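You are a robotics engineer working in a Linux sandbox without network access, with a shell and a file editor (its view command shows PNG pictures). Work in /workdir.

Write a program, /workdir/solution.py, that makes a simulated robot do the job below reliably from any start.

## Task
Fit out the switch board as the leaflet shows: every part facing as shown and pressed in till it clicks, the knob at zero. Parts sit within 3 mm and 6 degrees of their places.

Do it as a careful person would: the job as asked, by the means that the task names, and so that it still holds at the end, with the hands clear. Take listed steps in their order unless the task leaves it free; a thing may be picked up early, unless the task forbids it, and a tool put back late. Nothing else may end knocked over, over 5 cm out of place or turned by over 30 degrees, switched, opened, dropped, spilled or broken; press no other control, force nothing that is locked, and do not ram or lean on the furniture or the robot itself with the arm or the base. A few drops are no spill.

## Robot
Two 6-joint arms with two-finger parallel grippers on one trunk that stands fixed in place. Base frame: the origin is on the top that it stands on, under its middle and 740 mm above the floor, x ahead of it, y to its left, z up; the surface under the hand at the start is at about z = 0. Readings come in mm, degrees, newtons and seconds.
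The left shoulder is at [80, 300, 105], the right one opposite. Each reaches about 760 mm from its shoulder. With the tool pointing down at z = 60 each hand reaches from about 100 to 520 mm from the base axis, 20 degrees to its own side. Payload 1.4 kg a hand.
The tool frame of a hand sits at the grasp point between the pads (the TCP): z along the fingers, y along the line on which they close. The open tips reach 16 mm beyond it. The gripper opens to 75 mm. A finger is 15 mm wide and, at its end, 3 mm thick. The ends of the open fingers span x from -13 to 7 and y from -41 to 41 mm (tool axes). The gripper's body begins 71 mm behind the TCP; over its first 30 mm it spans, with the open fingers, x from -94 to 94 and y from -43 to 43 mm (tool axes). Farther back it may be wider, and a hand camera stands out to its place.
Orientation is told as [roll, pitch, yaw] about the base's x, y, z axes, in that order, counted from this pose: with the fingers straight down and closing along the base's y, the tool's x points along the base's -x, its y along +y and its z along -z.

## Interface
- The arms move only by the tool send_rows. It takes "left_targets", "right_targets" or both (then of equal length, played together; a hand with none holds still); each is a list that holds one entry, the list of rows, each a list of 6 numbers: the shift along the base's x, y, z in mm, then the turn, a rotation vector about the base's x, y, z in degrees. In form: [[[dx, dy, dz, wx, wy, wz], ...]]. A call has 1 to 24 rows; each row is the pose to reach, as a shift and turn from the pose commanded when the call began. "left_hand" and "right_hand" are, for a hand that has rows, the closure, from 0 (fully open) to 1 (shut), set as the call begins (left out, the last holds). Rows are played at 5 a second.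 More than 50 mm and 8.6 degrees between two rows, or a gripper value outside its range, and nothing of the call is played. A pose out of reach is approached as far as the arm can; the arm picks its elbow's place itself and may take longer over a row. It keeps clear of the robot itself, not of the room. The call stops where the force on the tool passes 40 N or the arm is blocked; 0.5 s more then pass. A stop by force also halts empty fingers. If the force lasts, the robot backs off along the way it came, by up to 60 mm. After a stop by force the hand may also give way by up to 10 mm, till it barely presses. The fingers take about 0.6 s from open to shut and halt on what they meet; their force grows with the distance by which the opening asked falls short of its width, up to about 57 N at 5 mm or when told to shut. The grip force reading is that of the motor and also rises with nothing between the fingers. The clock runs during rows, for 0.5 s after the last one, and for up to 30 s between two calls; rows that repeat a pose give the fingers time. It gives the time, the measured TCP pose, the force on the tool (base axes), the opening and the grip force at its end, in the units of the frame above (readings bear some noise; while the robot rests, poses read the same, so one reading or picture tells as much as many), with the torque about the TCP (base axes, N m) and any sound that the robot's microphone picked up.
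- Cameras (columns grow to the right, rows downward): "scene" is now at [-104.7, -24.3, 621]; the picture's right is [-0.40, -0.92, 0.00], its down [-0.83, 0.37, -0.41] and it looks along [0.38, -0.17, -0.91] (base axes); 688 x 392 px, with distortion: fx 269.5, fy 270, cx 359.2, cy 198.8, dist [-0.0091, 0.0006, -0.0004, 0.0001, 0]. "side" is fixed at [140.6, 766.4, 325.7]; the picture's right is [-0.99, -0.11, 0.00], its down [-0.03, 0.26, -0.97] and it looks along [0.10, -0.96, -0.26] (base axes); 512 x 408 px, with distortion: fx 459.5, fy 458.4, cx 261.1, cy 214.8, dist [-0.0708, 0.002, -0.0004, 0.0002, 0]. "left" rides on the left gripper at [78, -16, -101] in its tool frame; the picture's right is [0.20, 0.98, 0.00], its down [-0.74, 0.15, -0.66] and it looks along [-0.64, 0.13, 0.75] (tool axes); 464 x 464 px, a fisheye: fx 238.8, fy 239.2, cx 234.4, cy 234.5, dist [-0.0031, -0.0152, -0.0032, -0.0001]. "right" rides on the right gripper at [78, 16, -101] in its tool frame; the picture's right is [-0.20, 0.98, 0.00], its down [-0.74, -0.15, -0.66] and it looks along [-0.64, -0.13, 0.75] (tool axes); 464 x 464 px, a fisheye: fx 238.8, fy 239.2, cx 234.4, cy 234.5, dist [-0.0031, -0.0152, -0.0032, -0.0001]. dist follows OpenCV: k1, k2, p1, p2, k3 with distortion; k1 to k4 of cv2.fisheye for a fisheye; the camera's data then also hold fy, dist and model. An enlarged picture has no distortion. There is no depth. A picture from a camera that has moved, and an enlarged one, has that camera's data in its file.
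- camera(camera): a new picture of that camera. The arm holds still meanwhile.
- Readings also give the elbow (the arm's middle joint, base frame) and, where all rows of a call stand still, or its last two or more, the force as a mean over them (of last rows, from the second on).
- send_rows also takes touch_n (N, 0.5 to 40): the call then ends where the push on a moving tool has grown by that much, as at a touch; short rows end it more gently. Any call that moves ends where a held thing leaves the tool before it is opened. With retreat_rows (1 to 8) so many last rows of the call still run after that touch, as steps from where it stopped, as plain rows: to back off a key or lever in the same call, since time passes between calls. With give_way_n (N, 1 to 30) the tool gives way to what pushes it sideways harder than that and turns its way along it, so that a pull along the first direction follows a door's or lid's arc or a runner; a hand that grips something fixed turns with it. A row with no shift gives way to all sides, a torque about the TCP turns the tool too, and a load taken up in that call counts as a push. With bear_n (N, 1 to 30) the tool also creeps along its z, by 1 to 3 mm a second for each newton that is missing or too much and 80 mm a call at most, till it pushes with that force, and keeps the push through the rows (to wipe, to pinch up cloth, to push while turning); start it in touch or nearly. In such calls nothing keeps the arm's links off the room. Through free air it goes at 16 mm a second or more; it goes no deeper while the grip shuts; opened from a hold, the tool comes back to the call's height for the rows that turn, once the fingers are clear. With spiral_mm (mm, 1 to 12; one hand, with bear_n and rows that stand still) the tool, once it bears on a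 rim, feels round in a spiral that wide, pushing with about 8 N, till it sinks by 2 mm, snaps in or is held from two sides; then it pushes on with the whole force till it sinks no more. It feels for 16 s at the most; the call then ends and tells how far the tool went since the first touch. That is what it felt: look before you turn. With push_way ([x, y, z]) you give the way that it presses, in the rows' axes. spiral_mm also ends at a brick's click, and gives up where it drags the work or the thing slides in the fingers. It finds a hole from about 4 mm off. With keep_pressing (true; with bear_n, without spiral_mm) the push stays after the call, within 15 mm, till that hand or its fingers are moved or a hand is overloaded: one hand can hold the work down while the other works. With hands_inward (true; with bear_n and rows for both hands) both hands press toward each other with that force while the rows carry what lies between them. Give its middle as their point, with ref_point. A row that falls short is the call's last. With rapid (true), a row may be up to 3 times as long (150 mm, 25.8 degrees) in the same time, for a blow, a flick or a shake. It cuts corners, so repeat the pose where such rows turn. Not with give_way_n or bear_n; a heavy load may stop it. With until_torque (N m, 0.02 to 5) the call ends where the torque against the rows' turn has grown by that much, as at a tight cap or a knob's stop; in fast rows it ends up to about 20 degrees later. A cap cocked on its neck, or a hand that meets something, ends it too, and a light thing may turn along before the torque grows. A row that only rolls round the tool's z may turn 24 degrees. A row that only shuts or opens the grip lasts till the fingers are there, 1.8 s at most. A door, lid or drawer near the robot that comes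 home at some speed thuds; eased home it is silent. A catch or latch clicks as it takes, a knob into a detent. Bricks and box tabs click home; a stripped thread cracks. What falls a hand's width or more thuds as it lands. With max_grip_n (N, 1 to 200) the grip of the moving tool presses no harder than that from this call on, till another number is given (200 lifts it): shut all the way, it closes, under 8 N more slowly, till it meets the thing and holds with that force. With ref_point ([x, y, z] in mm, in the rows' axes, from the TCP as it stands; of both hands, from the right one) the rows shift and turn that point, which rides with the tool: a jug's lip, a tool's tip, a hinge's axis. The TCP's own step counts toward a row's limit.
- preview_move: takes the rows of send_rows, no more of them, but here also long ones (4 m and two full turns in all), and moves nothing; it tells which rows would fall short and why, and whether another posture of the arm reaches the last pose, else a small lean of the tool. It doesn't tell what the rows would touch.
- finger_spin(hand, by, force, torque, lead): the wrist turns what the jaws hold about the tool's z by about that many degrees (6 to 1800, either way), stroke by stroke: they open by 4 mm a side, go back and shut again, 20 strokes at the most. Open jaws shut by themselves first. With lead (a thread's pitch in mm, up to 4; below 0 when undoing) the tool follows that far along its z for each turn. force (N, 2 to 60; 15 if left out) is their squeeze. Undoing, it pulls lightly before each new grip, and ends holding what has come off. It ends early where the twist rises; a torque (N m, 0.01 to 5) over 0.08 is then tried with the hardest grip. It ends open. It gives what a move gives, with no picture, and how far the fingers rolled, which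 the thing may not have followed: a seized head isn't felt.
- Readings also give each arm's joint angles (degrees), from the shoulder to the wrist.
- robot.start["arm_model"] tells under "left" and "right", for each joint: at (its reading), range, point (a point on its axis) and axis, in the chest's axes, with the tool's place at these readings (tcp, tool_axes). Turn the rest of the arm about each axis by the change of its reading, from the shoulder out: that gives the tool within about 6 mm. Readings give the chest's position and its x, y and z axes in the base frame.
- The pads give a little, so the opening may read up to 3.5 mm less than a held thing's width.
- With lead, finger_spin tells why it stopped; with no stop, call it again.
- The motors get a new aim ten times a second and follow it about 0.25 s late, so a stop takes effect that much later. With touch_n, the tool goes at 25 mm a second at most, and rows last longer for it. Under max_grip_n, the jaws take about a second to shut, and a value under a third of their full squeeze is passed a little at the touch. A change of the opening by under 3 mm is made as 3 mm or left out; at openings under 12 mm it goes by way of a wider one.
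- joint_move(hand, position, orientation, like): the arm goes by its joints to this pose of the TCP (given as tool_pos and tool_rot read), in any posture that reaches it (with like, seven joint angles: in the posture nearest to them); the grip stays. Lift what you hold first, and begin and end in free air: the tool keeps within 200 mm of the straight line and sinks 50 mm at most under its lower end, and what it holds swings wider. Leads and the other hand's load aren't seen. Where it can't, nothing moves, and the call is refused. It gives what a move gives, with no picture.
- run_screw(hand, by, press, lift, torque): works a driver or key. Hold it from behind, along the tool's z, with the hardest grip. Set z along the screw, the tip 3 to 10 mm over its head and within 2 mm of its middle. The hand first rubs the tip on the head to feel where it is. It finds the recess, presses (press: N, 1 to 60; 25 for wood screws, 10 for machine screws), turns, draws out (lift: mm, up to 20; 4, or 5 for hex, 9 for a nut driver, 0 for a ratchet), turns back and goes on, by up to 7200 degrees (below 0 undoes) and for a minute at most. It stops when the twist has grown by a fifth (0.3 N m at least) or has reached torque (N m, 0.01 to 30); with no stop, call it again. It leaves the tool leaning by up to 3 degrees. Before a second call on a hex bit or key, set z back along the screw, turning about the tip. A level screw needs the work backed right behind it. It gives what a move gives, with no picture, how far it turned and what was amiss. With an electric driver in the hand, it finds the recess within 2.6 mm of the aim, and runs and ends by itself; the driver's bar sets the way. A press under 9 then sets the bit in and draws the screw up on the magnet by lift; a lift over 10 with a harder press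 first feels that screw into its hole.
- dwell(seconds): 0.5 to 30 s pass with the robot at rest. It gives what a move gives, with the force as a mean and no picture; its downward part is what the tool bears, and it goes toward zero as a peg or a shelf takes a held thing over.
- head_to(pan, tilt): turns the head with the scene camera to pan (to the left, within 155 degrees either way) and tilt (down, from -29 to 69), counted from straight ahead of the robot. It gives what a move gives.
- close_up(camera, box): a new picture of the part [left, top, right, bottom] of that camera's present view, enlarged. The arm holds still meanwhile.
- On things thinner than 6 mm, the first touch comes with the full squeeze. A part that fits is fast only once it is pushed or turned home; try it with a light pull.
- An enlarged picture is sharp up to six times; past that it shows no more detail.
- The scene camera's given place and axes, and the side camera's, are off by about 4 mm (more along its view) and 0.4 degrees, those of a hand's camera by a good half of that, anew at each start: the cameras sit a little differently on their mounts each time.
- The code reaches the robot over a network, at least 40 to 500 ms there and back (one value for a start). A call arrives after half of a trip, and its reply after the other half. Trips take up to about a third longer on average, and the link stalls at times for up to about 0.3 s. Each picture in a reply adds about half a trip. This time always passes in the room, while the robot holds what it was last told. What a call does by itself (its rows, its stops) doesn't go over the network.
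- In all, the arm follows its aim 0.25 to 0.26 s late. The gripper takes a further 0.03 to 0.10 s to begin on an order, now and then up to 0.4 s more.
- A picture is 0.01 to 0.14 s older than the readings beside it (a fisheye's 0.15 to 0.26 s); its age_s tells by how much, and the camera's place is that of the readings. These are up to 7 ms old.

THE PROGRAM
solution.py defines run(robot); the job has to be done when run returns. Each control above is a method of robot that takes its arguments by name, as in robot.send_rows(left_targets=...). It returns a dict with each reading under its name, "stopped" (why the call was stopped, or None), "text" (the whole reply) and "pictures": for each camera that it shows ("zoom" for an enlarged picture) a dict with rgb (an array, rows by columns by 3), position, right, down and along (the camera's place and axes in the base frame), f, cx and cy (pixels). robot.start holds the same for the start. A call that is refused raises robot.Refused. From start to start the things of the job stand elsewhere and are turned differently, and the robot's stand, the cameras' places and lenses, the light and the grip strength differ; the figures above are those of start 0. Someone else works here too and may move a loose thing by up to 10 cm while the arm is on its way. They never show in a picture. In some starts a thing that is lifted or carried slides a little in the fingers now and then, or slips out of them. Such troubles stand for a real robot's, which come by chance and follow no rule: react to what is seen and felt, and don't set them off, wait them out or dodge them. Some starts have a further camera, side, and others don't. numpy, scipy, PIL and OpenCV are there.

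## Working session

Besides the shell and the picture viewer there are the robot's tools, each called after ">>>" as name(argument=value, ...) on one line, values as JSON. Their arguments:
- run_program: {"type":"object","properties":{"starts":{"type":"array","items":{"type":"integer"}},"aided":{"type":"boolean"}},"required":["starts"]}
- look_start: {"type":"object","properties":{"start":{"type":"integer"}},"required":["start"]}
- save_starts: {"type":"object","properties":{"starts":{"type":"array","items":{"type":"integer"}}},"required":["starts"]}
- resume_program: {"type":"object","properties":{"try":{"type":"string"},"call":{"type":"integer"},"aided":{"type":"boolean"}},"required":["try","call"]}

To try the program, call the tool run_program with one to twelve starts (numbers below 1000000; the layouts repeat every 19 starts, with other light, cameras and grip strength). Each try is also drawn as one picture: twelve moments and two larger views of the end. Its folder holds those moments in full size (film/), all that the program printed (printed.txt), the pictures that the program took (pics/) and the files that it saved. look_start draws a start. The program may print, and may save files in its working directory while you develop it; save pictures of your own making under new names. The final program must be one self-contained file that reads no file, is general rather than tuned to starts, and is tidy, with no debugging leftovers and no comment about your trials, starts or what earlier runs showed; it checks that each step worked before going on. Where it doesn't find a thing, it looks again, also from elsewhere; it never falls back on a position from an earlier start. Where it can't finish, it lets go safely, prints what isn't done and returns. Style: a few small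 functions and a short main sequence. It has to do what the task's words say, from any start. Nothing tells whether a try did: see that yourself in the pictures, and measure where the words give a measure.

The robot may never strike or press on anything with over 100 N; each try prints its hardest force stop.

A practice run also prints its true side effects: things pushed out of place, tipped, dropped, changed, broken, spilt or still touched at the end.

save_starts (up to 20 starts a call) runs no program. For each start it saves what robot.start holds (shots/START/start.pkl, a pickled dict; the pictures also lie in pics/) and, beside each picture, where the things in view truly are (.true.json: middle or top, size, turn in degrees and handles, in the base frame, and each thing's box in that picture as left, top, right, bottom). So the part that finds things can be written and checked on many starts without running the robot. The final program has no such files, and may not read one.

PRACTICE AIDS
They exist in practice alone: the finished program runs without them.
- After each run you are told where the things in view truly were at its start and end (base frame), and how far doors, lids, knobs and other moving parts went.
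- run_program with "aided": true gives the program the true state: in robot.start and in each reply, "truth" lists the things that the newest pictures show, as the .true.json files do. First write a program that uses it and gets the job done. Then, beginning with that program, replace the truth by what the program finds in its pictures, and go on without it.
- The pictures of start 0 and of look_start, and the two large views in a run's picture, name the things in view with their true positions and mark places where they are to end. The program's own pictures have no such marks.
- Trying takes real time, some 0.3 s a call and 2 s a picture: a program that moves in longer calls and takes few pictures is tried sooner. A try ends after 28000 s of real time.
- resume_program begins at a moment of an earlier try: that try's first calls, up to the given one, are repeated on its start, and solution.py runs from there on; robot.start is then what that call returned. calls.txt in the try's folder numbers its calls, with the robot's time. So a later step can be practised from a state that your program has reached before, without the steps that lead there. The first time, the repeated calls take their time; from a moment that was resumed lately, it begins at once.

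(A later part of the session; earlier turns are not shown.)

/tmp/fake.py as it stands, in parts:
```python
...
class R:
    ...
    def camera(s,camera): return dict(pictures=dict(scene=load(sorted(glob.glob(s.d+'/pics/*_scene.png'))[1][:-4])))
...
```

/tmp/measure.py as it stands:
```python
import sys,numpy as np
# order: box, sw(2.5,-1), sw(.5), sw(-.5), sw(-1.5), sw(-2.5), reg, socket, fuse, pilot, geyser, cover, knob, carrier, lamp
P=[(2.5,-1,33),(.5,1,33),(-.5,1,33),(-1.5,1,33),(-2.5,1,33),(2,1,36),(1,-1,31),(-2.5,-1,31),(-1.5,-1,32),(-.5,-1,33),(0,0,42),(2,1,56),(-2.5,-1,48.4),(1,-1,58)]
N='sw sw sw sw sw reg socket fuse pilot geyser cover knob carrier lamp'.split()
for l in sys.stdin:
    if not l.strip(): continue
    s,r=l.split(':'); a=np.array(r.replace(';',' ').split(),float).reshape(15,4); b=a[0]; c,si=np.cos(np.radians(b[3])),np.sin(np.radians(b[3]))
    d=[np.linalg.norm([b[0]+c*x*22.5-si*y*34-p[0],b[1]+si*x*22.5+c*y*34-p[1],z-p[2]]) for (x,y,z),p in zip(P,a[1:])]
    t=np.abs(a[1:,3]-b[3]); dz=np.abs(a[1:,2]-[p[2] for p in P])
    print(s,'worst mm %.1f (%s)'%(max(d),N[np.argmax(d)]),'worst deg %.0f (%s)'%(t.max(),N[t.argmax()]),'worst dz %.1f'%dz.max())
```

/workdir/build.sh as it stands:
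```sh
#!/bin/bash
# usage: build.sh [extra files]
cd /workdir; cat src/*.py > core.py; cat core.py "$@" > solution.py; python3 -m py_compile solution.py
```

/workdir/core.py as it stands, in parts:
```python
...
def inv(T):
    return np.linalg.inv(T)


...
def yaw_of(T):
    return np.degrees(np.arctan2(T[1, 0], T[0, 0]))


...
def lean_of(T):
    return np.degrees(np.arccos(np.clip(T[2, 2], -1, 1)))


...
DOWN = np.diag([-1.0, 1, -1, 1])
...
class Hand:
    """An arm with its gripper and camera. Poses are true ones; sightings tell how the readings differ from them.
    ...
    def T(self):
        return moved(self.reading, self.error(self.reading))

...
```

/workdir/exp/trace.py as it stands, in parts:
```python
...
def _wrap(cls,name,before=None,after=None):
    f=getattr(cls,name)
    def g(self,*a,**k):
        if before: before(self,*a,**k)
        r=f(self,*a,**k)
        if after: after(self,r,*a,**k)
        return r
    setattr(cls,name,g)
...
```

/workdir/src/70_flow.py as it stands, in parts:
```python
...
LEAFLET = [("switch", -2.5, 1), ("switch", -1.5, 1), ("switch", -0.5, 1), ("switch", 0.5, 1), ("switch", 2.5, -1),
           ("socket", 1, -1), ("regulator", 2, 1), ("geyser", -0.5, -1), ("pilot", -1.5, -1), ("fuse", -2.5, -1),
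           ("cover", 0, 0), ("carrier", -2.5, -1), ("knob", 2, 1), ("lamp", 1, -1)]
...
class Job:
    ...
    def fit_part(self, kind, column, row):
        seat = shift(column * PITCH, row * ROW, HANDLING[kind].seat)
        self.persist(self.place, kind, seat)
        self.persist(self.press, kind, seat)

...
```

View /workdir/pics/m1.png

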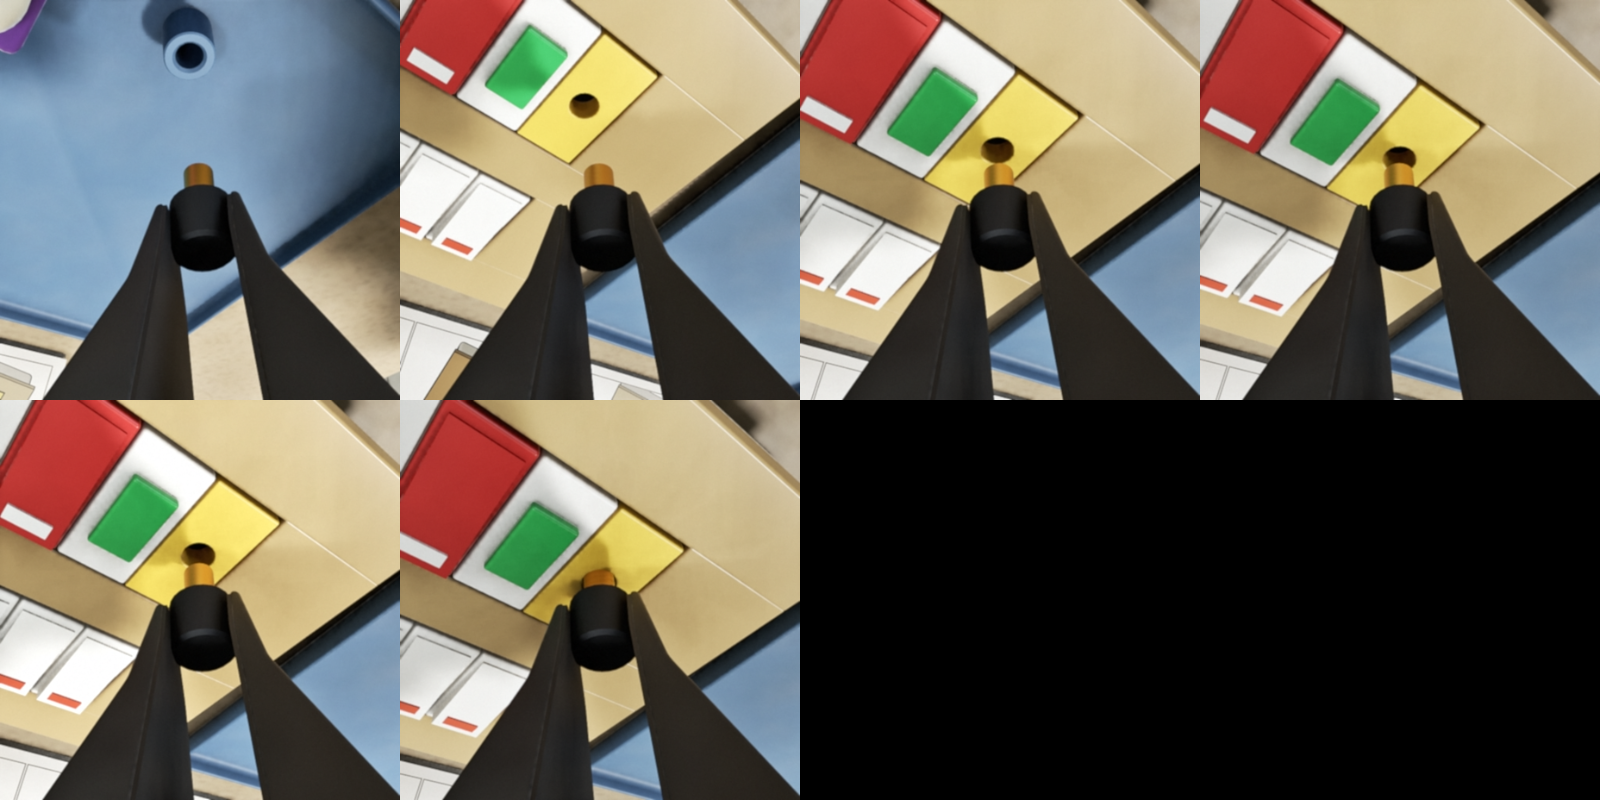

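```bash
cd /workdir && cat > exp/carrier.py <<'E'


LEAFLET_ALL=list(LEAFLET)
def _tell(job,tag,hand):
    r=job.robot.camera(camera=hand.side)
    c=[o for o in r.get('truth',[]) if o['name']=='fuse carrier']
    print('TRUE',tag,c and (c[0]['centre'],c[0]['yaw'],c[0]['tilt']),'hand',hand.side,hand.T[:3,3],round(yaw_of(hand.T@DOWN),1),round(lean_of(hand.T@DOWN)))
def run(robot):
    job=Job(robot)
    try:
        job.fit_part("fuse",-2.5,-1)
        _wrap(Job,'descend',after=lambda s,r,h,g,p: (_tell(s,'down',h),print('TRUE in tool',(inv(h.T)@p.T)[:3,3],(inv(g())@p.T)[:3,3])))
        _wrap(Hand,'jaws',after=lambda s,r,w: _tell(job,'jaws %.0f'%w,s))
        _wrap(Job,'pick',after=lambda s,r,p,h,hold: _tell(s,'picked',h))
        _wrap(Job,'insert',after=lambda s,r,h,seat: _tell(s,'inserted',h))
        _wrap(Job,'bear_down',after=lambda s,r,h,T,p: _tell(s,'pressed',h))
        _wrap(Job,'let_go',after=lambda s,r,h: _tell(s,'let go',h))
        job.fit_part("carrier",-2.5,-1)
        print('TRUE box',yaw_of(job.box.T))
    finally:
        print('END',Hand.t); print(' '*3300+'.')
E
./build.sh exp/trace.py exp/carrier.py
```

```text
(no output)
```

>>> run_program(starts=[361,347,328,365,342,352], aided=true)

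```text
start 361: the program ran to its end; ended at 160 s after 103 calls; force stops 0; side effects: none; picture: runs/035_start361/film.png
truly, at the start (base frame, mm): surface box middle [304.0, -138.0, 19.0], turned -93.0 degrees; switch module middle [390.0, 233.0, 23.0], turned -90.0 degrees; switch module middle [390.0, 189.0, 23.0], turned -90.0 degrees; switch module middle [390.0, 145.0, 23.0], turned -90.0 degrees; switch module middle [390.0, 101.0, 23.0], turned -90.0 degrees; switch module middle [390.0, 57.0, 23.0], turned -90.0 degrees; fan regulator module middle [310.0, 101.0, 26.0], turned -90.0 degrees; socket module middle [310.0, 225.0, 21.0], turned -90.0 degrees; fuse module middle [230.0, 191.0, 21.0], turned -90.0 degrees; pilot lamp module middle [230.0, 235.0, 22.0], turned -90.0 degrees; geyser switch module middle [310.0, 163.0, 23.0], turned -90.0 degrees; cover plate middle [290.0, -394.0, 28.0], turned -86.0 degrees; regulator knob middle [408.0, -386.0, 13.0], turned -86.0 degrees; fuse carrier middle [230.0, 145.0, 21.0], turned -90.0 degrees; night lamp middle [230.0, 75.0, 32.0], turned -90.0 degrees; cover plate tray middle [310.0, -392.0, 12.0], turned -86.0 degrees
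truly, at the end (base frame, mm): surface box middle [304.0, -138.0, 19.0], turned -93.0 degrees; switch module middle [390.0, 233.0, 23.0], turned -90.0 degrees; switch module middle [390.0, 189.0, 23.0], turned -90.0 degrees; switch module middle [390.0, 145.0, 23.0], turned -90.0 degrees; switch module middle [390.0, 101.0, 23.0], turned -90.0 degrees; switch module middle [390.0, 57.0, 23.0], turned -90.0 degrees; fan regulator module middle [310.0, 101.0, 26.0], turned -90.0 degrees; socket module middle [310.0, 225.0, 21.0], turned -90.0 degrees; fuse module middle [273.0, -80.0, 31.0], turned -93.0 degrees; pilot lamp module middle [230.0, 235.0, 22.0], turned -90.0 degrees; geyser switch module middle [310.0, 163.0, 23.0], turned -90.0 degrees; cover plate middle [290.0, -394.0, 28.0], turned -86.0 degrees; regulator knob middle [408.0, -386.0, 13.0], turned -86.0 degrees; fuse carrier middle [273.0, -80.0, 48.0], turned -94.0 degrees; night lamp middle [230.0, 75.0, 32.0], turned -90.0 degrees; cover plate tray middle [310.0, -392.0, 12.0], turned -86.0 degrees
                                                                                                                                                                                                                                                                                                                                                                                                                                                                                                                                                                                                                                                                                                                                                                                                                                                                                                                                                                                                                                                                                                                                                                                                                                                                                                                                                               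                                                                                                                                                                                                                                                                                                                                                                                                                                                                                                                                                                                                                                                                                                                                                                                                                                                                                                                                                                                                                                                                                                                                                                                                                                   .

start 347: the program ran to its end; ended at 161 s after 109 calls; force stops 0; side effects: none; picture: runs/035_start347/film.png
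truly, at the start (base frame, mm): surface box middle [311.0, -135.0, 19.0], turned -91.0 degrees; switch module middle [390.0, 233.0, 23.0], turned -90.0 degrees; switch module middle [390.0, 189.0, 23.0], turned -90.0 degrees; switch module middle [390.0, 145.0, 23.0], turned -90.0 degrees; switch module middle [390.0, 101.0, 23.0], turned -90.0 degrees; switch module middle [390.0, 57.0, 23.0], turned -90.0 degrees; fan regulator module middle [310.0, 101.0, 26.0], turned -90.0 degrees; socket module middle [310.0, 225.0, 21.0], turned -90.0 degrees; fuse module middle [230.0, 191.0, 21.0], turned -90.0 degrees; pilot lamp module middle [230.0, 235.0, 22.0], turned -90.0 degrees; geyser switch module middle [310.0, 163.0, 23.0], turned -90.0 degrees; cover plate middle [278.0, -397.0, 28.0], turned -100.0 degrees; regulator knob middle [395.0, -418.0, 13.0], turned -100.0 degrees; fuse carrier middle [230.0, 145.0, 21.0], turned -90.0 degrees; night lamp middle [230.0, 75.0, 32.0], turned -90.0 degrees; cover plate tray middle [298.0, -401.0, 12.0], turned -100.0 degrees
truly, at the end (base frame, mm): surface box middle [311.0, -135.0, 19.0], turned -91.0 degrees; switch module middle [390.0, 233.0, 23.0], turned -90.0 degrees; switch module middle [390.0, 189.0, 23.0], turned -90.0 degrees; switch module middle [390.0, 145.0, 23.0], turned -90.0 degrees; switch module middle [390.0, 101.0, 23.0], turned -90.0 degrees; switch module middle [390.0, 57.0, 23.0], turned -90.0 degrees; fan regulator module middle [310.0, 101.0, 26.0], turned -90.0 degrees; socket module middle [310.0, 225.0, 21.0], turned -90.0 degrees; fuse module middle [278.0, -78.0, 31.0], turned -92.0 degrees; pilot lamp module middle [230.0, 235.0, 22.0], turned -90.0 degrees; geyser switch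 module middle [310.0, 163.0, 23.0], turned -90.0 degrees; cover plate middle [278.0, -397.0, 28.0], turned -100.0 degrees; regulator knob middle [395.0, -418.0, 13.0], turned -100.0 degrees; fuse carrier middle [278.0, -78.0, 48.0], turned -92.0 degrees; night lamp middle [230.0, 75.0, 32.0], turned -90.0 degrees; cover plate tray middle [298.0, -401.0, 12.0], turned -100.0 degrees
                                                                                                                                                                                                                                                                                                                                                                                                                                                                                                                                                                                                                                                                                                                                                                                                                                                                                                                                                                                                                                                                                                                                                                                                                                                                                                                                                                                                                                                                                                                                                                                                                                                                                                                                                                                                                                                                                                                                                                                                                                                                                              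                                                                                                                                                                                                                                                                                                                                                                                                                                                                                                    .

start 328: the program ran to its end; ended at 162 s after 102 calls; force stops 0; side effects: none; picture: runs/035_start328/film.png
truly, at the start (base frame, mm): surface box middle [311.0, -135.0, 19.0], turned -91.0 degrees; switch module middle [390.0, 233.0, 23.0], turned -90.0 degrees; switch module middle [390.0, 189.0, 23.0], turned -90.0 degrees; switch module middle [390.0, 145.0, 23.0], turned -90.0 degrees; switch module middle [390.0, 101.0, 23.0], turned -90.0 degrees; switch module middle [390.0, 57.0, 23.0], turned -90.0 degrees; fan regulator module middle [310.0, 101.0, 26.0], turned -90.0 degrees; socket module middle [310.0, 225.0, 21.0], turned -90.0 degrees; fuse module middle [230.0, 191.0, 21.0], turned -90.0 degrees; pilot lamp module middle [230.0, 235.0, 22.0], turned -90.0 degrees; geyser switch module middle [310.0, 163.0, 23.0], turned -90.0 degrees; cover plate middle [278.0, -397.0, 28.0], turned -100.0 degrees; regulator knob middle [395.0, -418.0, 13.0], turned -100.0 degrees; fuse carrier middle [230.0, 145.0, 21.0], turned -90.0 degrees; night lamp middle [230.0, 75.0, 32.0], turned -90.0 degrees; cover plate tray middle [298.0, -401.0, 12.0], turned -100.0 degrees
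truly, at the end (base frame, mm): surface box middle [310.0, -135.0, 19.0], turned -91.0 degrees; switch module middle [390.0, 233.0, 23.0], turned -90.0 degrees; switch module middle [390.0, 189.0, 23.0], turned -90.0 degrees; switch module middle [390.0, 145.0, 23.0], turned -90.0 degrees; switch module middle [390.0, 101.0, 23.0], turned -90.0 degrees; switch module middle [390.0, 57.0, 23.0], turned -90.0 degrees; fan regulator module middle [310.0, 101.0, 26.0], turned -90.0 degrees; socket module middle [310.0, 225.0, 21.0], turned -90.0 degrees; fuse module middle [278.0, -78.0, 31.0], turned -91.0 degrees; pilot lamp module middle [230.0, 235.0, 22.0], turned -90.0 degrees; geyser switch module middle [310.0, 163.0, 23.0], turned -90.0 degrees; cover plate middle [278.0, -397.0, 28.0], turned -100.0 degrees; regulator knob middle [395.0, -418.0, 13.0], turned -100.0 degrees; fuse carrier middle [278.0, -78.0, 49.0], turned -96.0 degrees; night lamp middle [230.0, 75.0, 32.0], turned -90.0 degrees; cover plate tray middle [298.0, -401.0, 12.0], turned -100.0 degrees
                                                                                                                                                                                                                                                                                                                                                                                                                                                                                                                                                                                                                                                                                                                                                                                                                                                                                                                                                                                                                                                                                                                                                                                                                                                                                                                                                            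                                                                                                                                                                                                                                                                                                                                                                                                                                                                                                                                                                                                                                                                                                                                                                                                                                                                                                                                                                                                                                                                                                                                                                                                                                      .

start 365: the program ran to its end; ended at 168 s after 87 calls; force stops 0; side effects: none; picture: runs/035_start365/film.png
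truly, at the start (base frame, mm): surface box middle [290.0, 30.0, 19.0], turned -90.0 degrees; switch module middle [390.0, 383.0, 23.0], turned -90.0 degrees; switch module middle [390.0, 339.0, 23.0], turned -90.0 degrees; switch module middle [390.0, 295.0, 23.0], turned -90.0 degrees; switch module middle [390.0, 251.0, 23.0], turned -90.0 degrees; switch module middle [390.0, 207.0, 23.0], turned -90.0 degrees; fan regulator module middle [310.0, 251.0, 26.0], turned -90.0 degrees; socket module middle [310.0, 375.0, 21.0], turned -90.0 degrees; fuse module middle [230.0, 341.0, 21.0], turned -90.0 degrees; pilot lamp module middle [230.0, 385.0, 22.0], turned -90.0 degrees; geyser switch module middle [310.0, 313.0, 23.0], turned -90.0 degrees; cover plate middle [302.0, -239.0, 28.0], turned -97.0 degrees; regulator knob middle [419.0, -254.0, 13.0], turned -97.0 degrees; fuse carrier middle [230.0, 295.0, 21.0], turned -90.0 degrees; night lamp middle [230.0, 225.0, 32.0], turned -90.0 degrees; module tray middle [310.0, 295.0, 11.0], turned -90.0 degrees
truly, at the end (base frame, mm): surface box middle [289.0, 30.0, 19.0], turned -90.0 degrees; switch module middle [390.0, 383.0, 23.0], turned -90.0 degrees; switch module middle [390.0, 339.0, 23.0], turned -90.0 degrees; switch module middle [390.0, 295.0, 23.0], turned -90.0 degrees; switch module middle [390.0, 251.0, 23.0], turned -90.0 degrees; switch module middle [390.0, 207.0, 23.0], turned -90.0 degrees; fan regulator module middle [310.0, 251.0, 26.0], turned -90.0 degrees; socket module middle [310.0, 375.0, 21.0], turned -90.0 degrees; fuse module middle [255.0, 86.0, 31.0], turned -90.0 degrees; pilot lamp module middle [230.0, 385.0, 22.0], turned -90.0 degrees; geyser switch module middle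 [310.0, 313.0, 23.0], turned -90.0 degrees; cover plate middle [302.0, -239.0, 28.0], turned -97.0 degrees; regulator knob middle [419.0, -254.0, 13.0], turned -97.0 degrees; fuse carrier middle [255.0, 86.0, 48.0], turned -93.0 degrees; night lamp middle [230.0, 225.0, 32.0], turned -90.0 degrees; module tray middle [310.0, 295.0, 11.0], turned -90.0 degrees
                                                                                                                                                                                                                                                                                                                                                                                                                                                                                                                                                                                                                                                                                                                                                                                                                                                                                                                                                                                                                                                                                                                                                                                                                                                                                                                                                                                                                                                                                                                                                                                                                                                                                                                                                                                                                                                                                                                                                                                                                                                                                                                     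                                                                                                                                                                                                                                                                                                                                                                                                                                                                             .

start 342: the program ran to its end; ended at 130 s after 80 calls; force stops 0; side effects: none; picture: runs/035_start342/film.png
truly, at the start (base frame, mm): surface box middle [304.0, -138.0, 19.0], turned -93.0 degrees; switch module middle [390.0, 233.0, 23.0], turned -90.0 degrees; switch module middle [390.0, 189.0, 23.0], turned -90.0 degrees; switch module middle [390.0, 145.0, 23.0], turned -90.0 degrees; switch module middle [390.0, 101.0, 23.0], turned -90.0 degrees; switch module middle [390.0, 57.0, 23.0], turned -90.0 degrees; fan regulator module middle [310.0, 101.0, 26.0], turned -90.0 degrees; socket module middle [310.0, 225.0, 21.0], turned -90.0 degrees; fuse module middle [230.0, 191.0, 21.0], turned -90.0 degrees; pilot lamp module middle [230.0, 235.0, 22.0], turned -90.0 degrees; geyser switch module middle [310.0, 163.0, 23.0], turned -90.0 degrees; cover plate middle [290.0, -394.0, 28.0], turned -86.0 degrees; regulator knob middle [408.0, -386.0, 13.0], turned -86.0 degrees; fuse carrier middle [230.0, 145.0, 21.0], turned -90.0 degrees; night lamp middle [230.0, 75.0, 32.0], turned -90.0 degrees; cover plate tray middle [310.0, -392.0, 12.0], turned -86.0 degrees
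truly, at the end (base frame, mm): surface box middle [304.0, -138.0, 19.0], turned -93.0 degrees; switch module middle [390.0, 233.0, 23.0], turned -90.0 degrees; switch module middle [390.0, 189.0, 23.0], turned -90.0 degrees; switch module middle [390.0, 145.0, 23.0], turned -90.0 degrees; switch module middle [390.0, 101.0, 23.0], turned -90.0 degrees; switch module middle [390.0, 57.0, 23.0], turned -90.0 degrees; fan regulator module middle [310.0, 101.0, 26.0], turned -90.0 degrees; socket module middle [310.0, 225.0, 21.0], turned -90.0 degrees; fuse module middle [272.0, -81.0, 31.0], turned -92.0 degrees; pilot lamp module middle [230.0, 235.0, 22.0], turned -90.0 degrees; geyser switch module middle [310.0, 163.0, 23.0], turned -90.0 degrees; cover plate middle [290.0, -394.0, 28.0], turned -86.0 degrees; regulator knob middle [408.0, -386.0, 13.0], turned -86.0 degrees; fuse carrier middle [272.0, -81.0, 49.0], turned -93.0 degrees; night lamp middle [230.0, 75.0, 32.0], turned -90.0 degrees; cover plate tray middle [310.0, -392.0, 12.0], turned -86.0 degrees
                                                                                                                                                                                                                                                                                                                                                                                                                                                                                                                                                                                                                                                                                                                                                                                                                                                                                                                                                                                                                                                                                                                                                                                                                                                                                                                                                               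                                                                                                                                                                                                                                                                                                                                                                                                                                                                                                                                                                                                                                                                                                                                                                                                                                                                                                                                                                                                                                                                                                                                                                                                                                   .

start 352: the program ran to its end; ended at 186 s after 100 calls; force stops 0; side effects: none; picture: runs/035_start352/film.png
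truly, at the start (base frame, mm): surface box middle [319.0, -191.0, 19.0], turned -92.0 degrees; switch module middle [390.0, 183.0, 23.0], turned -90.0 degrees; switch module middle [390.0, 139.0, 23.0], turned -90.0 degrees; switch module middle [390.0, 95.0, 23.0], turned -90.0 degrees; switch module middle [390.0, 51.0, 23.0], turned -90.0 degrees; switch module middle [390.0, 7.0, 23.0], turned -90.0 degrees; fan regulator module middle [310.0, 51.0, 26.0], turned -90.0 degrees; socket module middle [310.0, 175.0, 21.0], turned -90.0 degrees; fuse module middle [230.0, 141.0, 21.0], turned -90.0 degrees; pilot lamp module middle [230.0, 185.0, 22.0], turned -90.0 degrees; geyser switch module middle [310.0, 113.0, 23.0], turned -90.0 degrees; cover plate middle [288.0, -486.0, 28.0], turned -84.0 degrees; regulator knob middle [406.0, -472.0, 13.0], turned -84.0 degrees; fuse carrier middle [230.0, 95.0, 21.0], turned -90.0 degrees; night lamp middle [230.0, 25.0, 32.0], turned -90.0 degrees; switch board leaflet middle [581.0, -178.0, 133.0], turned -88.0 degrees
truly, at the end (base frame, mm): surface box middle [319.0, -191.0, 19.0], turned -92.0 degrees; switch module middle [390.0, 183.0, 23.0], turned -90.0 degrees; switch module middle [390.0, 139.0, 23.0], turned -90.0 degrees; switch module middle [390.0, 95.0, 23.0], turned -90.0 degrees; switch module middle [390.0, 51.0, 23.0], turned -90.0 degrees; switch module middle [390.0, 7.0, 23.0], turned -90.0 degrees; fan regulator module middle [310.0, 51.0, 26.0], turned -90.0 degrees; socket module middle [310.0, 175.0, 21.0], turned -90.0 degrees; fuse module middle [287.0, -133.0, 31.0], turned -92.0 degrees; pilot lamp module middle [230.0, 185.0, 22.0], turned -90.0 degrees; geyser switch module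 middle [310.0, 113.0, 23.0], turned -90.0 degrees; cover plate middle [288.0, -486.0, 28.0], turned -84.0 degrees; regulator knob middle [406.0, -472.0, 13.0], turned -84.0 degrees; fuse carrier middle [287.0, -133.0, 49.0], turned -91.0 degrees; night lamp middle [230.0, 25.0, 32.0], turned -90.0 degrees; module tray middle [310.0, 95.0, 11.0], turned -90.0 degrees
                                                                                                                                                                                                                                                                                                                                                                                                                                                                                                                                                                                                                                                                                                                                                                                                                                                                                                                                                                                                                                                                                                                                                                                                                                                                                                                                                                                                                                                                                                                                                                                                                                                                                                                                                                                                                                                                                                                                                                                                                                                                                                              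                                                                                                                                                                                                                                                                                                                                                                                                                                                                                    .
```

```bash
cd /workdir && ./build.sh && for d in runs/035_start*; do echo "== $d"; grep -E 'TRUE|MISHAP|Error' $d/printed.txt | cut -c1-150; done
```

```text
== runs/035_start328
TRUE down ([230.0, 145.0, 21.0], -90.0, 0) hand left [217.52 147.32  39.03] -49.8 14
TRUE in tool [ 3.01  1.3  33.48] [ 3.43 -0.   33.77]
TRUE jaws 0 ([230.0, 144.0, 21.0], -93.0, 1) hand left [217.93 147.62  38.72] -49.7 14
TRUE picked ([230.0, 143.0, 93.0], -93.0, 2) hand left [218.5  146.57 110.85] -49.8 16
TRUE inserted ([278.0, -78.0, 56.0], -96.0, 0) hand left [265.41 -77.74  74.87] -50.6 14
TRUE pressed ([278.0, -78.0, 49.0], -96.0, 0) hand left [265.16 -77.6   68.45] -50.7 14
TRUE jaws 25 ([278.0, -78.0, 49.0], -96.0, 0) hand left [265.47 -77.51  68.33] -50.7 14
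TRUE let go ([278.0, -78.0, 49.0], -96.0, 0) hand left [266.07 -77.29 101.74] -51.1 14
TRUE box -90.62980315531266
== runs/035_start342
TRUE down ([230.0, 145.0, 21.0], -90.0, 0) hand left [224.6  145.56  38.79] -50.0 14
TRUE in tool [ 2.19  0.18 33.42] [ 3.43  0.   33.77]
TRUE jaws 0 ([230.0, 145.0, 21.0], -90.0, 0) hand left [224.82 145.18  38.59] -50.0 14
TRUE picked ([228.0, 146.0, 93.0], -90.0, 0) hand left [223.86 145.08 110.97] -50.1 15
TRUE inserted ([272.0, -81.0, 57.0], -93.0, 1) hand left [265.65 -82.07  74.88] -52.6 13
TRUE pressed ([272.0, -81.0, 49.0], -93.0, 1) hand left [265.37 -81.67  67.21] -52.8 14
TRUE jaws 25 ([272.0, -81.0, 49.0], -93.0, 1) hand left [265.38 -81.78  67.19] -52.8 14
TRUE let go ([272.0, -81.0, 49.0], -93.0, 1) hand left [264.88 -80.3   99.41] -52.8 13
TRUE box -92.87386653501073
== runs/035_start347
TRUE down ([230.0, 145.0, 21.0], -90.0, 0) hand left [222.65 150.3   38.53] -49.5 14
TRUE in tool [ 2.79  0.22 32.99] [ 3.43  0.   33.77]
TRUE jaws 0 ([230.0, 145.0, 21.0], -90.0, 0) hand left [222.65 150.2   38.31] -49.4 14
TRUE picked ([230.0, 145.0, 93.0], -90.0, 1) hand left [224.39 148.38 110.88] -49.5 15
TRUE inserted ([278.0, -78.0, 57.0], -92.0, 1) hand left [271.95 -74.57  74.1 ] -51.3 14
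TRUE pressed ([278.0, -78.0, 48.0], -92.0, 1) hand left [271.78 -74.25  65.6 ] -51.5 14
TRUE jaws 25 ([278.0, -78.0, 48.0], -92.0, 1) hand left [272.19 -73.94  65.42] -51.4 14
TRUE let go ([278.0, -78.0, 48.0], -92.0, 1) hand left [271.76 -72.69  98.93] -51.6 13
TRUE box -91.26996760063653
== runs/035_start352
TRUE down ([230.0, 95.0, 21.0], -90.0, 0) hand right [228.51  91.96  36.64] 50.7 14
TRUE in tool [ 2.64 -1.47 33.67] [ 3.43 -0.   33.77]
TRUE jaws 0 ([230.0, 95.0, 21.0], -90.0, 0) hand right [228.71  91.35  36.46] 50.7 14
TRUE picked ([228.0, 94.0, 92.0], -89.0, 0) hand right [227.17  90.63 106.85] 51.0 14
TRUE inserted ([287.0, -133.0, 57.0], -92.0, 1) hand right [ 287.81 -136.63   73.43] 48.8 14
TRUE pressed ([287.0, -133.0, 49.0], -91.0, 1) hand right [ 288.63 -136.81   66.04] 48.7 13
TRUE jaws 26 ([287.0, -133.0, 49.0], -91.0, 1) hand right [ 288.72 -136.7    66.33] 48.7 13
TRUE let go ([287.0, -133.0, 49.0], -91.0, 1) hand right [ 287.32 -137.65  102.45] 48.9 13
TRUE box -91.73325489250746
== runs/035_start361
TRUE down ([230.0, 145.0, 21.0], -90.0, 0) hand left [235.42 145.95  38.86] -50.4 14
TRUE in tool [ 3.33  0.52 33.25] [ 3.43  0.   33.77]
TRUE jaws 0 ([229.0, 144.0, 21.0], -90.0, 0) hand left [235.65 145.57  38.67] -50.5 14
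TRUE picked ([229.0, 146.0, 93.0], -91.0, 1) hand left [235.81 146.04 110.95] -50.6 15
TRUE inserted ([273.0, -81.0, 57.0], -94.0, 1) hand left [277.39 -82.25  74.94] -53.2 13
TRUE pressed ([273.0, -80.0, 48.0], -94.0, 0) hand left [277.6  -81.52  67.14] -53.2 13
TRUE jaws 25 ([273.0, -80.0, 48.0], -94.0, 0) hand left [277.5  -81.62  67.24] -53.2 13
TRUE let go ([273.0, -80.0, 48.0], -94.0, 0) hand left [278.27 -80.2  100.84] -53.2 13
TRUE box -92.9341867312265
== runs/035_start365
TRUE down ([230.0, 295.0, 21.0], -90.0, 0) hand left [224.29 294.49  39.39] -50.1 14
TRUE in tool [ 3.96  0.68 33.49] [ 3.43 -0.   33.77]
TRUE jaws 0 ([230.0, 294.0, 21.0], -91.0, 0) hand left [225.39 294.59  39.17] -50.2 14
TRUE picked ([229.0, 294.0, 88.0], -90.0, 0) hand left [223.65 293.87 105.7 ] -49.3 14
TRUE inserted ([255.0, 86.0, 56.0], -93.0, 1) hand left [251.12  85.11  73.79] -49.7 14
TRUE pressed ([255.0, 86.0, 48.0], -93.0, 1) hand left [250.69  84.94  66.95] -49.9 14
TRUE jaws 25 ([255.0, 86.0, 48.0], -93.0, 1) hand left [250.69  84.94  67.05] -49.9 14
TRUE let go ([255.0, 86.0, 48.0], -93.0, 1) hand left [248.63  86.96 103.33] -50.0 14
TRUE box -89.78499696901616
```

```bash
cd /workdir && sed -n 605,642p runs/034_start361/calls.txt | tr '\n' ';'; python3 - <<'E'
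import cv2,glob,numpy as np
ims=[]
for run,lo,hi in (('034_start361',608,620),):
    fs=sorted(glob.glob('/workdir/runs/%s/pics/*left.png'%run),key=lambda f:int(f.split('/')[-1].split('_')[0]))
    fs=[f for f in fs if lo<int(f.split('/')[-1].split('_')[0])<hi]
    print([f.split('/')[-1] for f in fs])
    ims+=[cv2.resize(cv2.imread(f)[150:310,150:310],(480,480),interpolation=cv2.INTER_CUBIC) for f in fs[-3:]]
cv2.imwrite('/workdir/pics/m1.png',np.hstack(ims))
E
```

```text
605 935.0 s close_up;606 937.5 s send_rows;607 937.6 s camera;608 938.3 s close_up;609 939.7 s send_rows;610 939.8 s camera;611 940.4 s close_up;612 942.7 s send_rows;613 942.8 s camera;614 943.5 s close_up;615 945.5 s send_rows;616 947.3 s send_rows;617 949.1 s send_rows;618 950.8 s send_rows;619 952.6 s send_rows;620 952.8 s preview_move;621 957.1 s send_rows;622 957.3 s camera;623 960.0 s send_rows;624 960.1 s camera;625 963.2 s send_rows;626 963.3 s camera;627 965.0 s send_rows;628 965.1 s camera;629 967.1 s send_rows;630 969.3 s send_rows;631 969.4 s close_up;632 972.0 s send_rows;633 972.1 s camera;634 972.8 s close_up;635 975.3 s send_rows;636 975.4 s camera;637 976.0 s close_up;638 978.5 s send_rows;639 978.5 s camera;640 979.1 s close_up;641 980.6 s send_rows;642 980.7 s camera;[]Traceback (most recent call last):
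  File "<stdin>", line 8, in <module>
    return _nx.concatenate(arrs, 1, dtype=dtype, casting=casting)
           ~~~~~~~~~~~~~~~^^^^^^^^^^^^^^^^^^^^^^^^^^^^^^^^^^^^^^^
ValueError: need at least one array to concatenate
```

View /workdir/pics/m1.png

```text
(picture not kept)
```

```bash
cd /workdir && python3 - <<'E'
import cv2,glob,numpy as np
fs=sorted(glob.glob('/workdir/runs/034_start361/pics/*.png'),key=lambda f:int(f.split('/')[-1].split('_')[0]))
fs=[f for f in fs if 600<int(f.split('/')[-1].split('_')[0])<620]
print([f.split('/')[-1] for f in fs])
ims=[cv2.resize(cv2.imread(f)[130:330,130:330],(480,480),interpolation=cv2.INTER_CUBIC) for f in fs[-3:]]
cv2.imwrite('/workdir/pics/m1.png',np.hstack(ims))
E
for d in runs/030_start*; do echo "== $d $(awk '/PART carrier/{f=1} /PART knob/{f=0} f&&/descend/' $d/printed.txt | cut -c1-70 | tr '\n' ' ')"; done
```

```text
['607_right.png', '609_right.png', '611_right.png', '613_right.png', '615_right.png', '617_right.png']
== runs/030_start324    descend [-0.14 -0.33  0.62 -0.42 -0.08  0.37] ('carrier', 0.73, 62) 
== runs/030_start325    descend [-0.74 -1.35  0.21  0.18  0.24  0.3 ] ('carrier', 0.73, 62) 
== runs/030_start327    descend [ 1.35  0.33 -0.65  0.09  0.12  0.01] ('carrier', 0.71, 62) 
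== runs/030_start328    descend [-0.28 -0.69 -1.64 -0.11  0.03 -0.46] ('carrier', 0.72, 61) 
== runs/030_start329    descend [ 1.96 -0.69  0.36 -0.4  -0.08 -0.28] ('carrier', 0.73, 62) 
== runs/030_start331    descend [ 0.25  0.39 -0.56  0.27 -0.65 -0.26] ('carrier', 0.72, 62) 
== runs/030_start333 
== runs/030_start335    descend [-0.76 -0.76 -0.06 -0.18 -0.24 -0.02] ('carrier', 0.72, 62) 
== runs/030_start337    descend [-0.78  0.94 -0.67 -0.14 -0.09 -0.19] ('carrier', 0.7, 61) 
== runs/030_start338    descend [-0.35  0.87 -0.38 -0.08 -0.19 -0.21] ('carrier', 0.73, 62) 
== runs/030_start339    descend [ 0.35  0.39 -0.86 -0.19 -0.37 -0.08] ('carrier', 0.72, 62) 
== runs/030_start340    descend [-0.78  0.78 -1.51 -0.12  0.24  0.06] ('carrier', 0.73, 62) 
```

View /workdir/pics/m1.png

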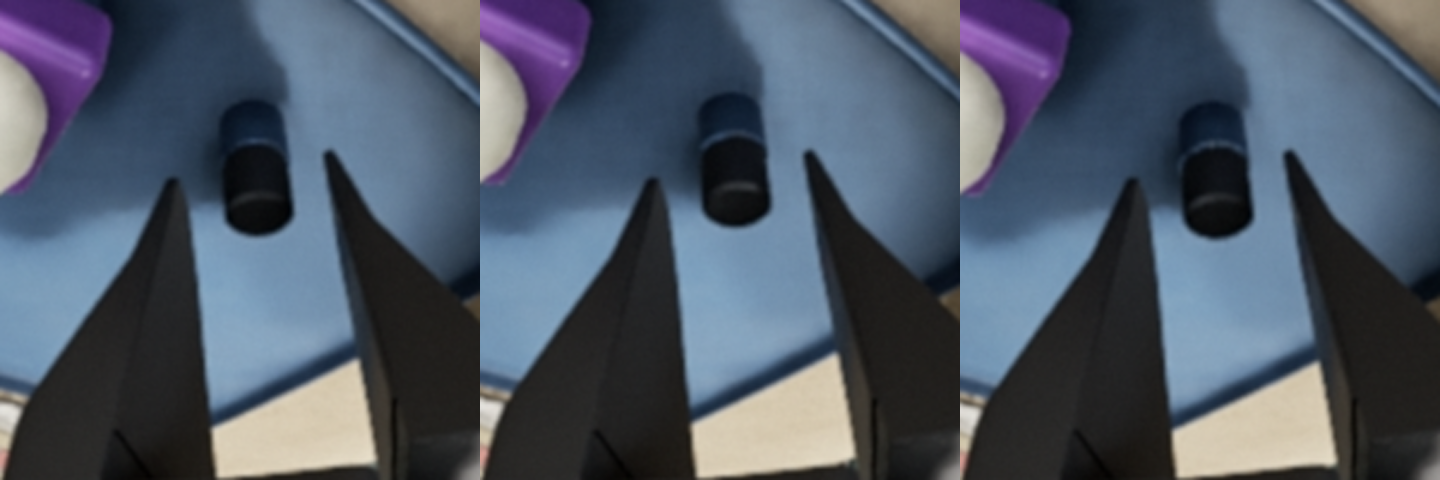

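```bash
cd /workdir && cmp solution.py runs/034_start365/solution.py && echo "identical to the tested file" && grep -nE "open\(|pickle|truth|import " solution.py; python3 /tmp/measure.py <<'E'
354: 369 -49 19 -103;324 -96 33 -103;400 -68 33 -103;405 -46 33 -103;410 -24 33 -103;415 -2 33 -103;392 -100 36 -103;331 -63 31 -103;349 14 31 -103;344 -8 32 -103;339 -30 33 -103;369 -49 42 -103;392 -100 56 -103;349 14 48 -103;331 -63 58 -103
355: 339 -120 19 -90;305 -176 33 -90;373 -131 33 -90;373 -109 33 -90;373 -86 33 -90;373 -64 33 -90;373 -165 36 -91;305 -142 31 -90;305 -64 31 -90;305 -86 32 -90;305 -109 33 -90;339 -120 42 -90;373 -165 56 -90;305 -64 48 -91;305 -142 58 -90
356: 356 -38 19 -95;318 -92 33 -95;389 -52 33 -95;391 -30 33 -95;393 -7 33 -95;394 15 33 -95;386 -86 36 -95;320 -58 31 -95;327 21 31 -96;325 -2 32 -95;323 -24 33 -95;356 -38 42 -95;386 -86 56 -94;327 21 48 -94;320 -58 58 -94
357: 347 24 19 -93;310 -31 33 -93;380 11 33 -93;381 33 33 -93;383 56 33 -93;384 78 33 -93;379 -23 36 -93;312 3 31 -93;316 81 31 -93;315 59 32 -93;314 36 33 -93;347 24 42 -92;379 -23 56 -92;316 81 48 -91;312 3 58 -92
358: 342 -72 19 -91;307 -127 33 -91;376 -84 33 -91;376 -61 33 -91;376 -39 33 -91;377 -16 33 -91;375 -118 36 -91;307 -94 31 -91;309 -15 31 -92;309 -37 32 -91;308 -60 33 -91;342 -72 42 -91;375 -118 56 -91;309 -15 48 -91;307 -94 58 -92
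359: 361 -122 19 -90;327 -178 33 -90;395 -134 33 -90;395 -111 33 -90;395 -89 33 -90;395 -66 33 -90;395 -168 36 -90;327 -145 31 -91;327 -66 31 -90;327 -88 32 -90;327 -111 33 -91;361 -122 42 -90;395 -168 56 -89;327 -66 48 -90;327 -145 58 -91
360: 382 -60 19 -84;354 -120 33 -84;417 -68 33 -84;414 -45 33 -84;412 -23 33 -84;410 -1 33 -84;420 -101 36 -85;350 -86 31 -84;342 -8 31 -84;344 -30 32 -84;347 -53 33 -84;382 -60 42 -85;420 -101 56 -84;342 -8 48 -84;350 -86 58 -84
361: 305 -138 19 -93;269 -193 33 -93;339 -151 33 -93;340 -129 33 -93;341 -106 33 -93;342 -84 33 -93;337 -185 36 -93;270 -159 31 -93;274 -80 31 -93;273 -103 32 -93;272 -125 33 -93;305 -138 42 -93;337 -185 56 -93;274 -80 48 -103;270 -159 58 -93
362: 339 -20 19 -90;305 -77 33 -90;373 -31 33 -90;373 -9 33 -90;373 14 33 -90;373 36 33 -90;373 -65 36 -90;305 -43 31 -90;305 36 31 -89;305 13 32 -90;305 -9 33 -90;339 -20 42 -90;373 -65 56 -90;305 36 48 -89;305 -43 58 -90
363: 386 -74 19 -50;396 -139 33 -50;419 -61 33 -50;404 -44 33 -50;390 -27 33 -50;375 -9 33 -50;441 -87 36 -49;374 -114 31 -50;323 -54 31 -50;338 -71 32 -50;353 -88 33 -50;386 -74 42 -50;441 -87 56 -50;324 -53 48 -51;374 -114 58 -50
364: 355 6 19 -89;322 -51 33 -89;389 -5 33 -89;389 18 33 -89;389 40 33 -89;389 63 33 -90;390 -39 36 -90;322 -17 31 -90;321 62 31 -90;321 39 32 -89;321 17 33 -89;355 6 42 -90;390 -39 56 -88;321 62 48 -90;322 -17 58 -90
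365: 290 30 19 -90;256 -26 33 -90;324 19 33 -90;324 41 33 -90;324 64 33 -90;324 86 33 -90;324 -15 36 -90;256 8 31 -90;256 86 31 -90;256 64 32 -90;256 41 33 -90;290 30 42 -90;324 -15 56 -89;256 86 49 -94;256 8 58 -90
E
```

```text
identical to the tested file
2:from collections import Counter, namedtuple
3:from contextlib import suppress
4:from functools import lru_cache
5:from itertools import chain, islice, product
7:import cv2
8:import numpy as np
9:from scipy.spatial import ConvexHull
10:from scipy.spatial.transform import Rotation
354 worst mm 0.8 (carrier) worst deg 0 (sw) worst dz 0.4
355 worst mm 0.5 (socket) worst deg 1 (reg) worst dz 0.4
356 worst mm 1.2 (sw) worst deg 1 (fuse) worst dz 0.4
357 worst mm 1.1 (geyser) worst deg 2 (carrier) worst dz 0.4
358 worst mm 0.8 (pilot) worst deg 1 (fuse) worst dz 0.4
359 worst mm 1.0 (reg) worst deg 1 (socket) worst dz 0.4
360 worst mm 0.7 (sw) worst deg 1 (reg) worst dz 0.4
361 worst mm 1.1 (sw) worst deg 10 (carrier) worst dz 0.4
362 worst mm 0.8 (sw) worst deg 1 (fuse) worst dz 0.4
363 worst mm 1.5 (fuse) worst deg 1 (reg) worst dz 0.4
364 worst mm 1.1 (carrier) worst deg 1 (sw) worst dz 0.4
365 worst mm 0.7 (carrier) worst deg 4 (carrier) worst dz 0.6
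```

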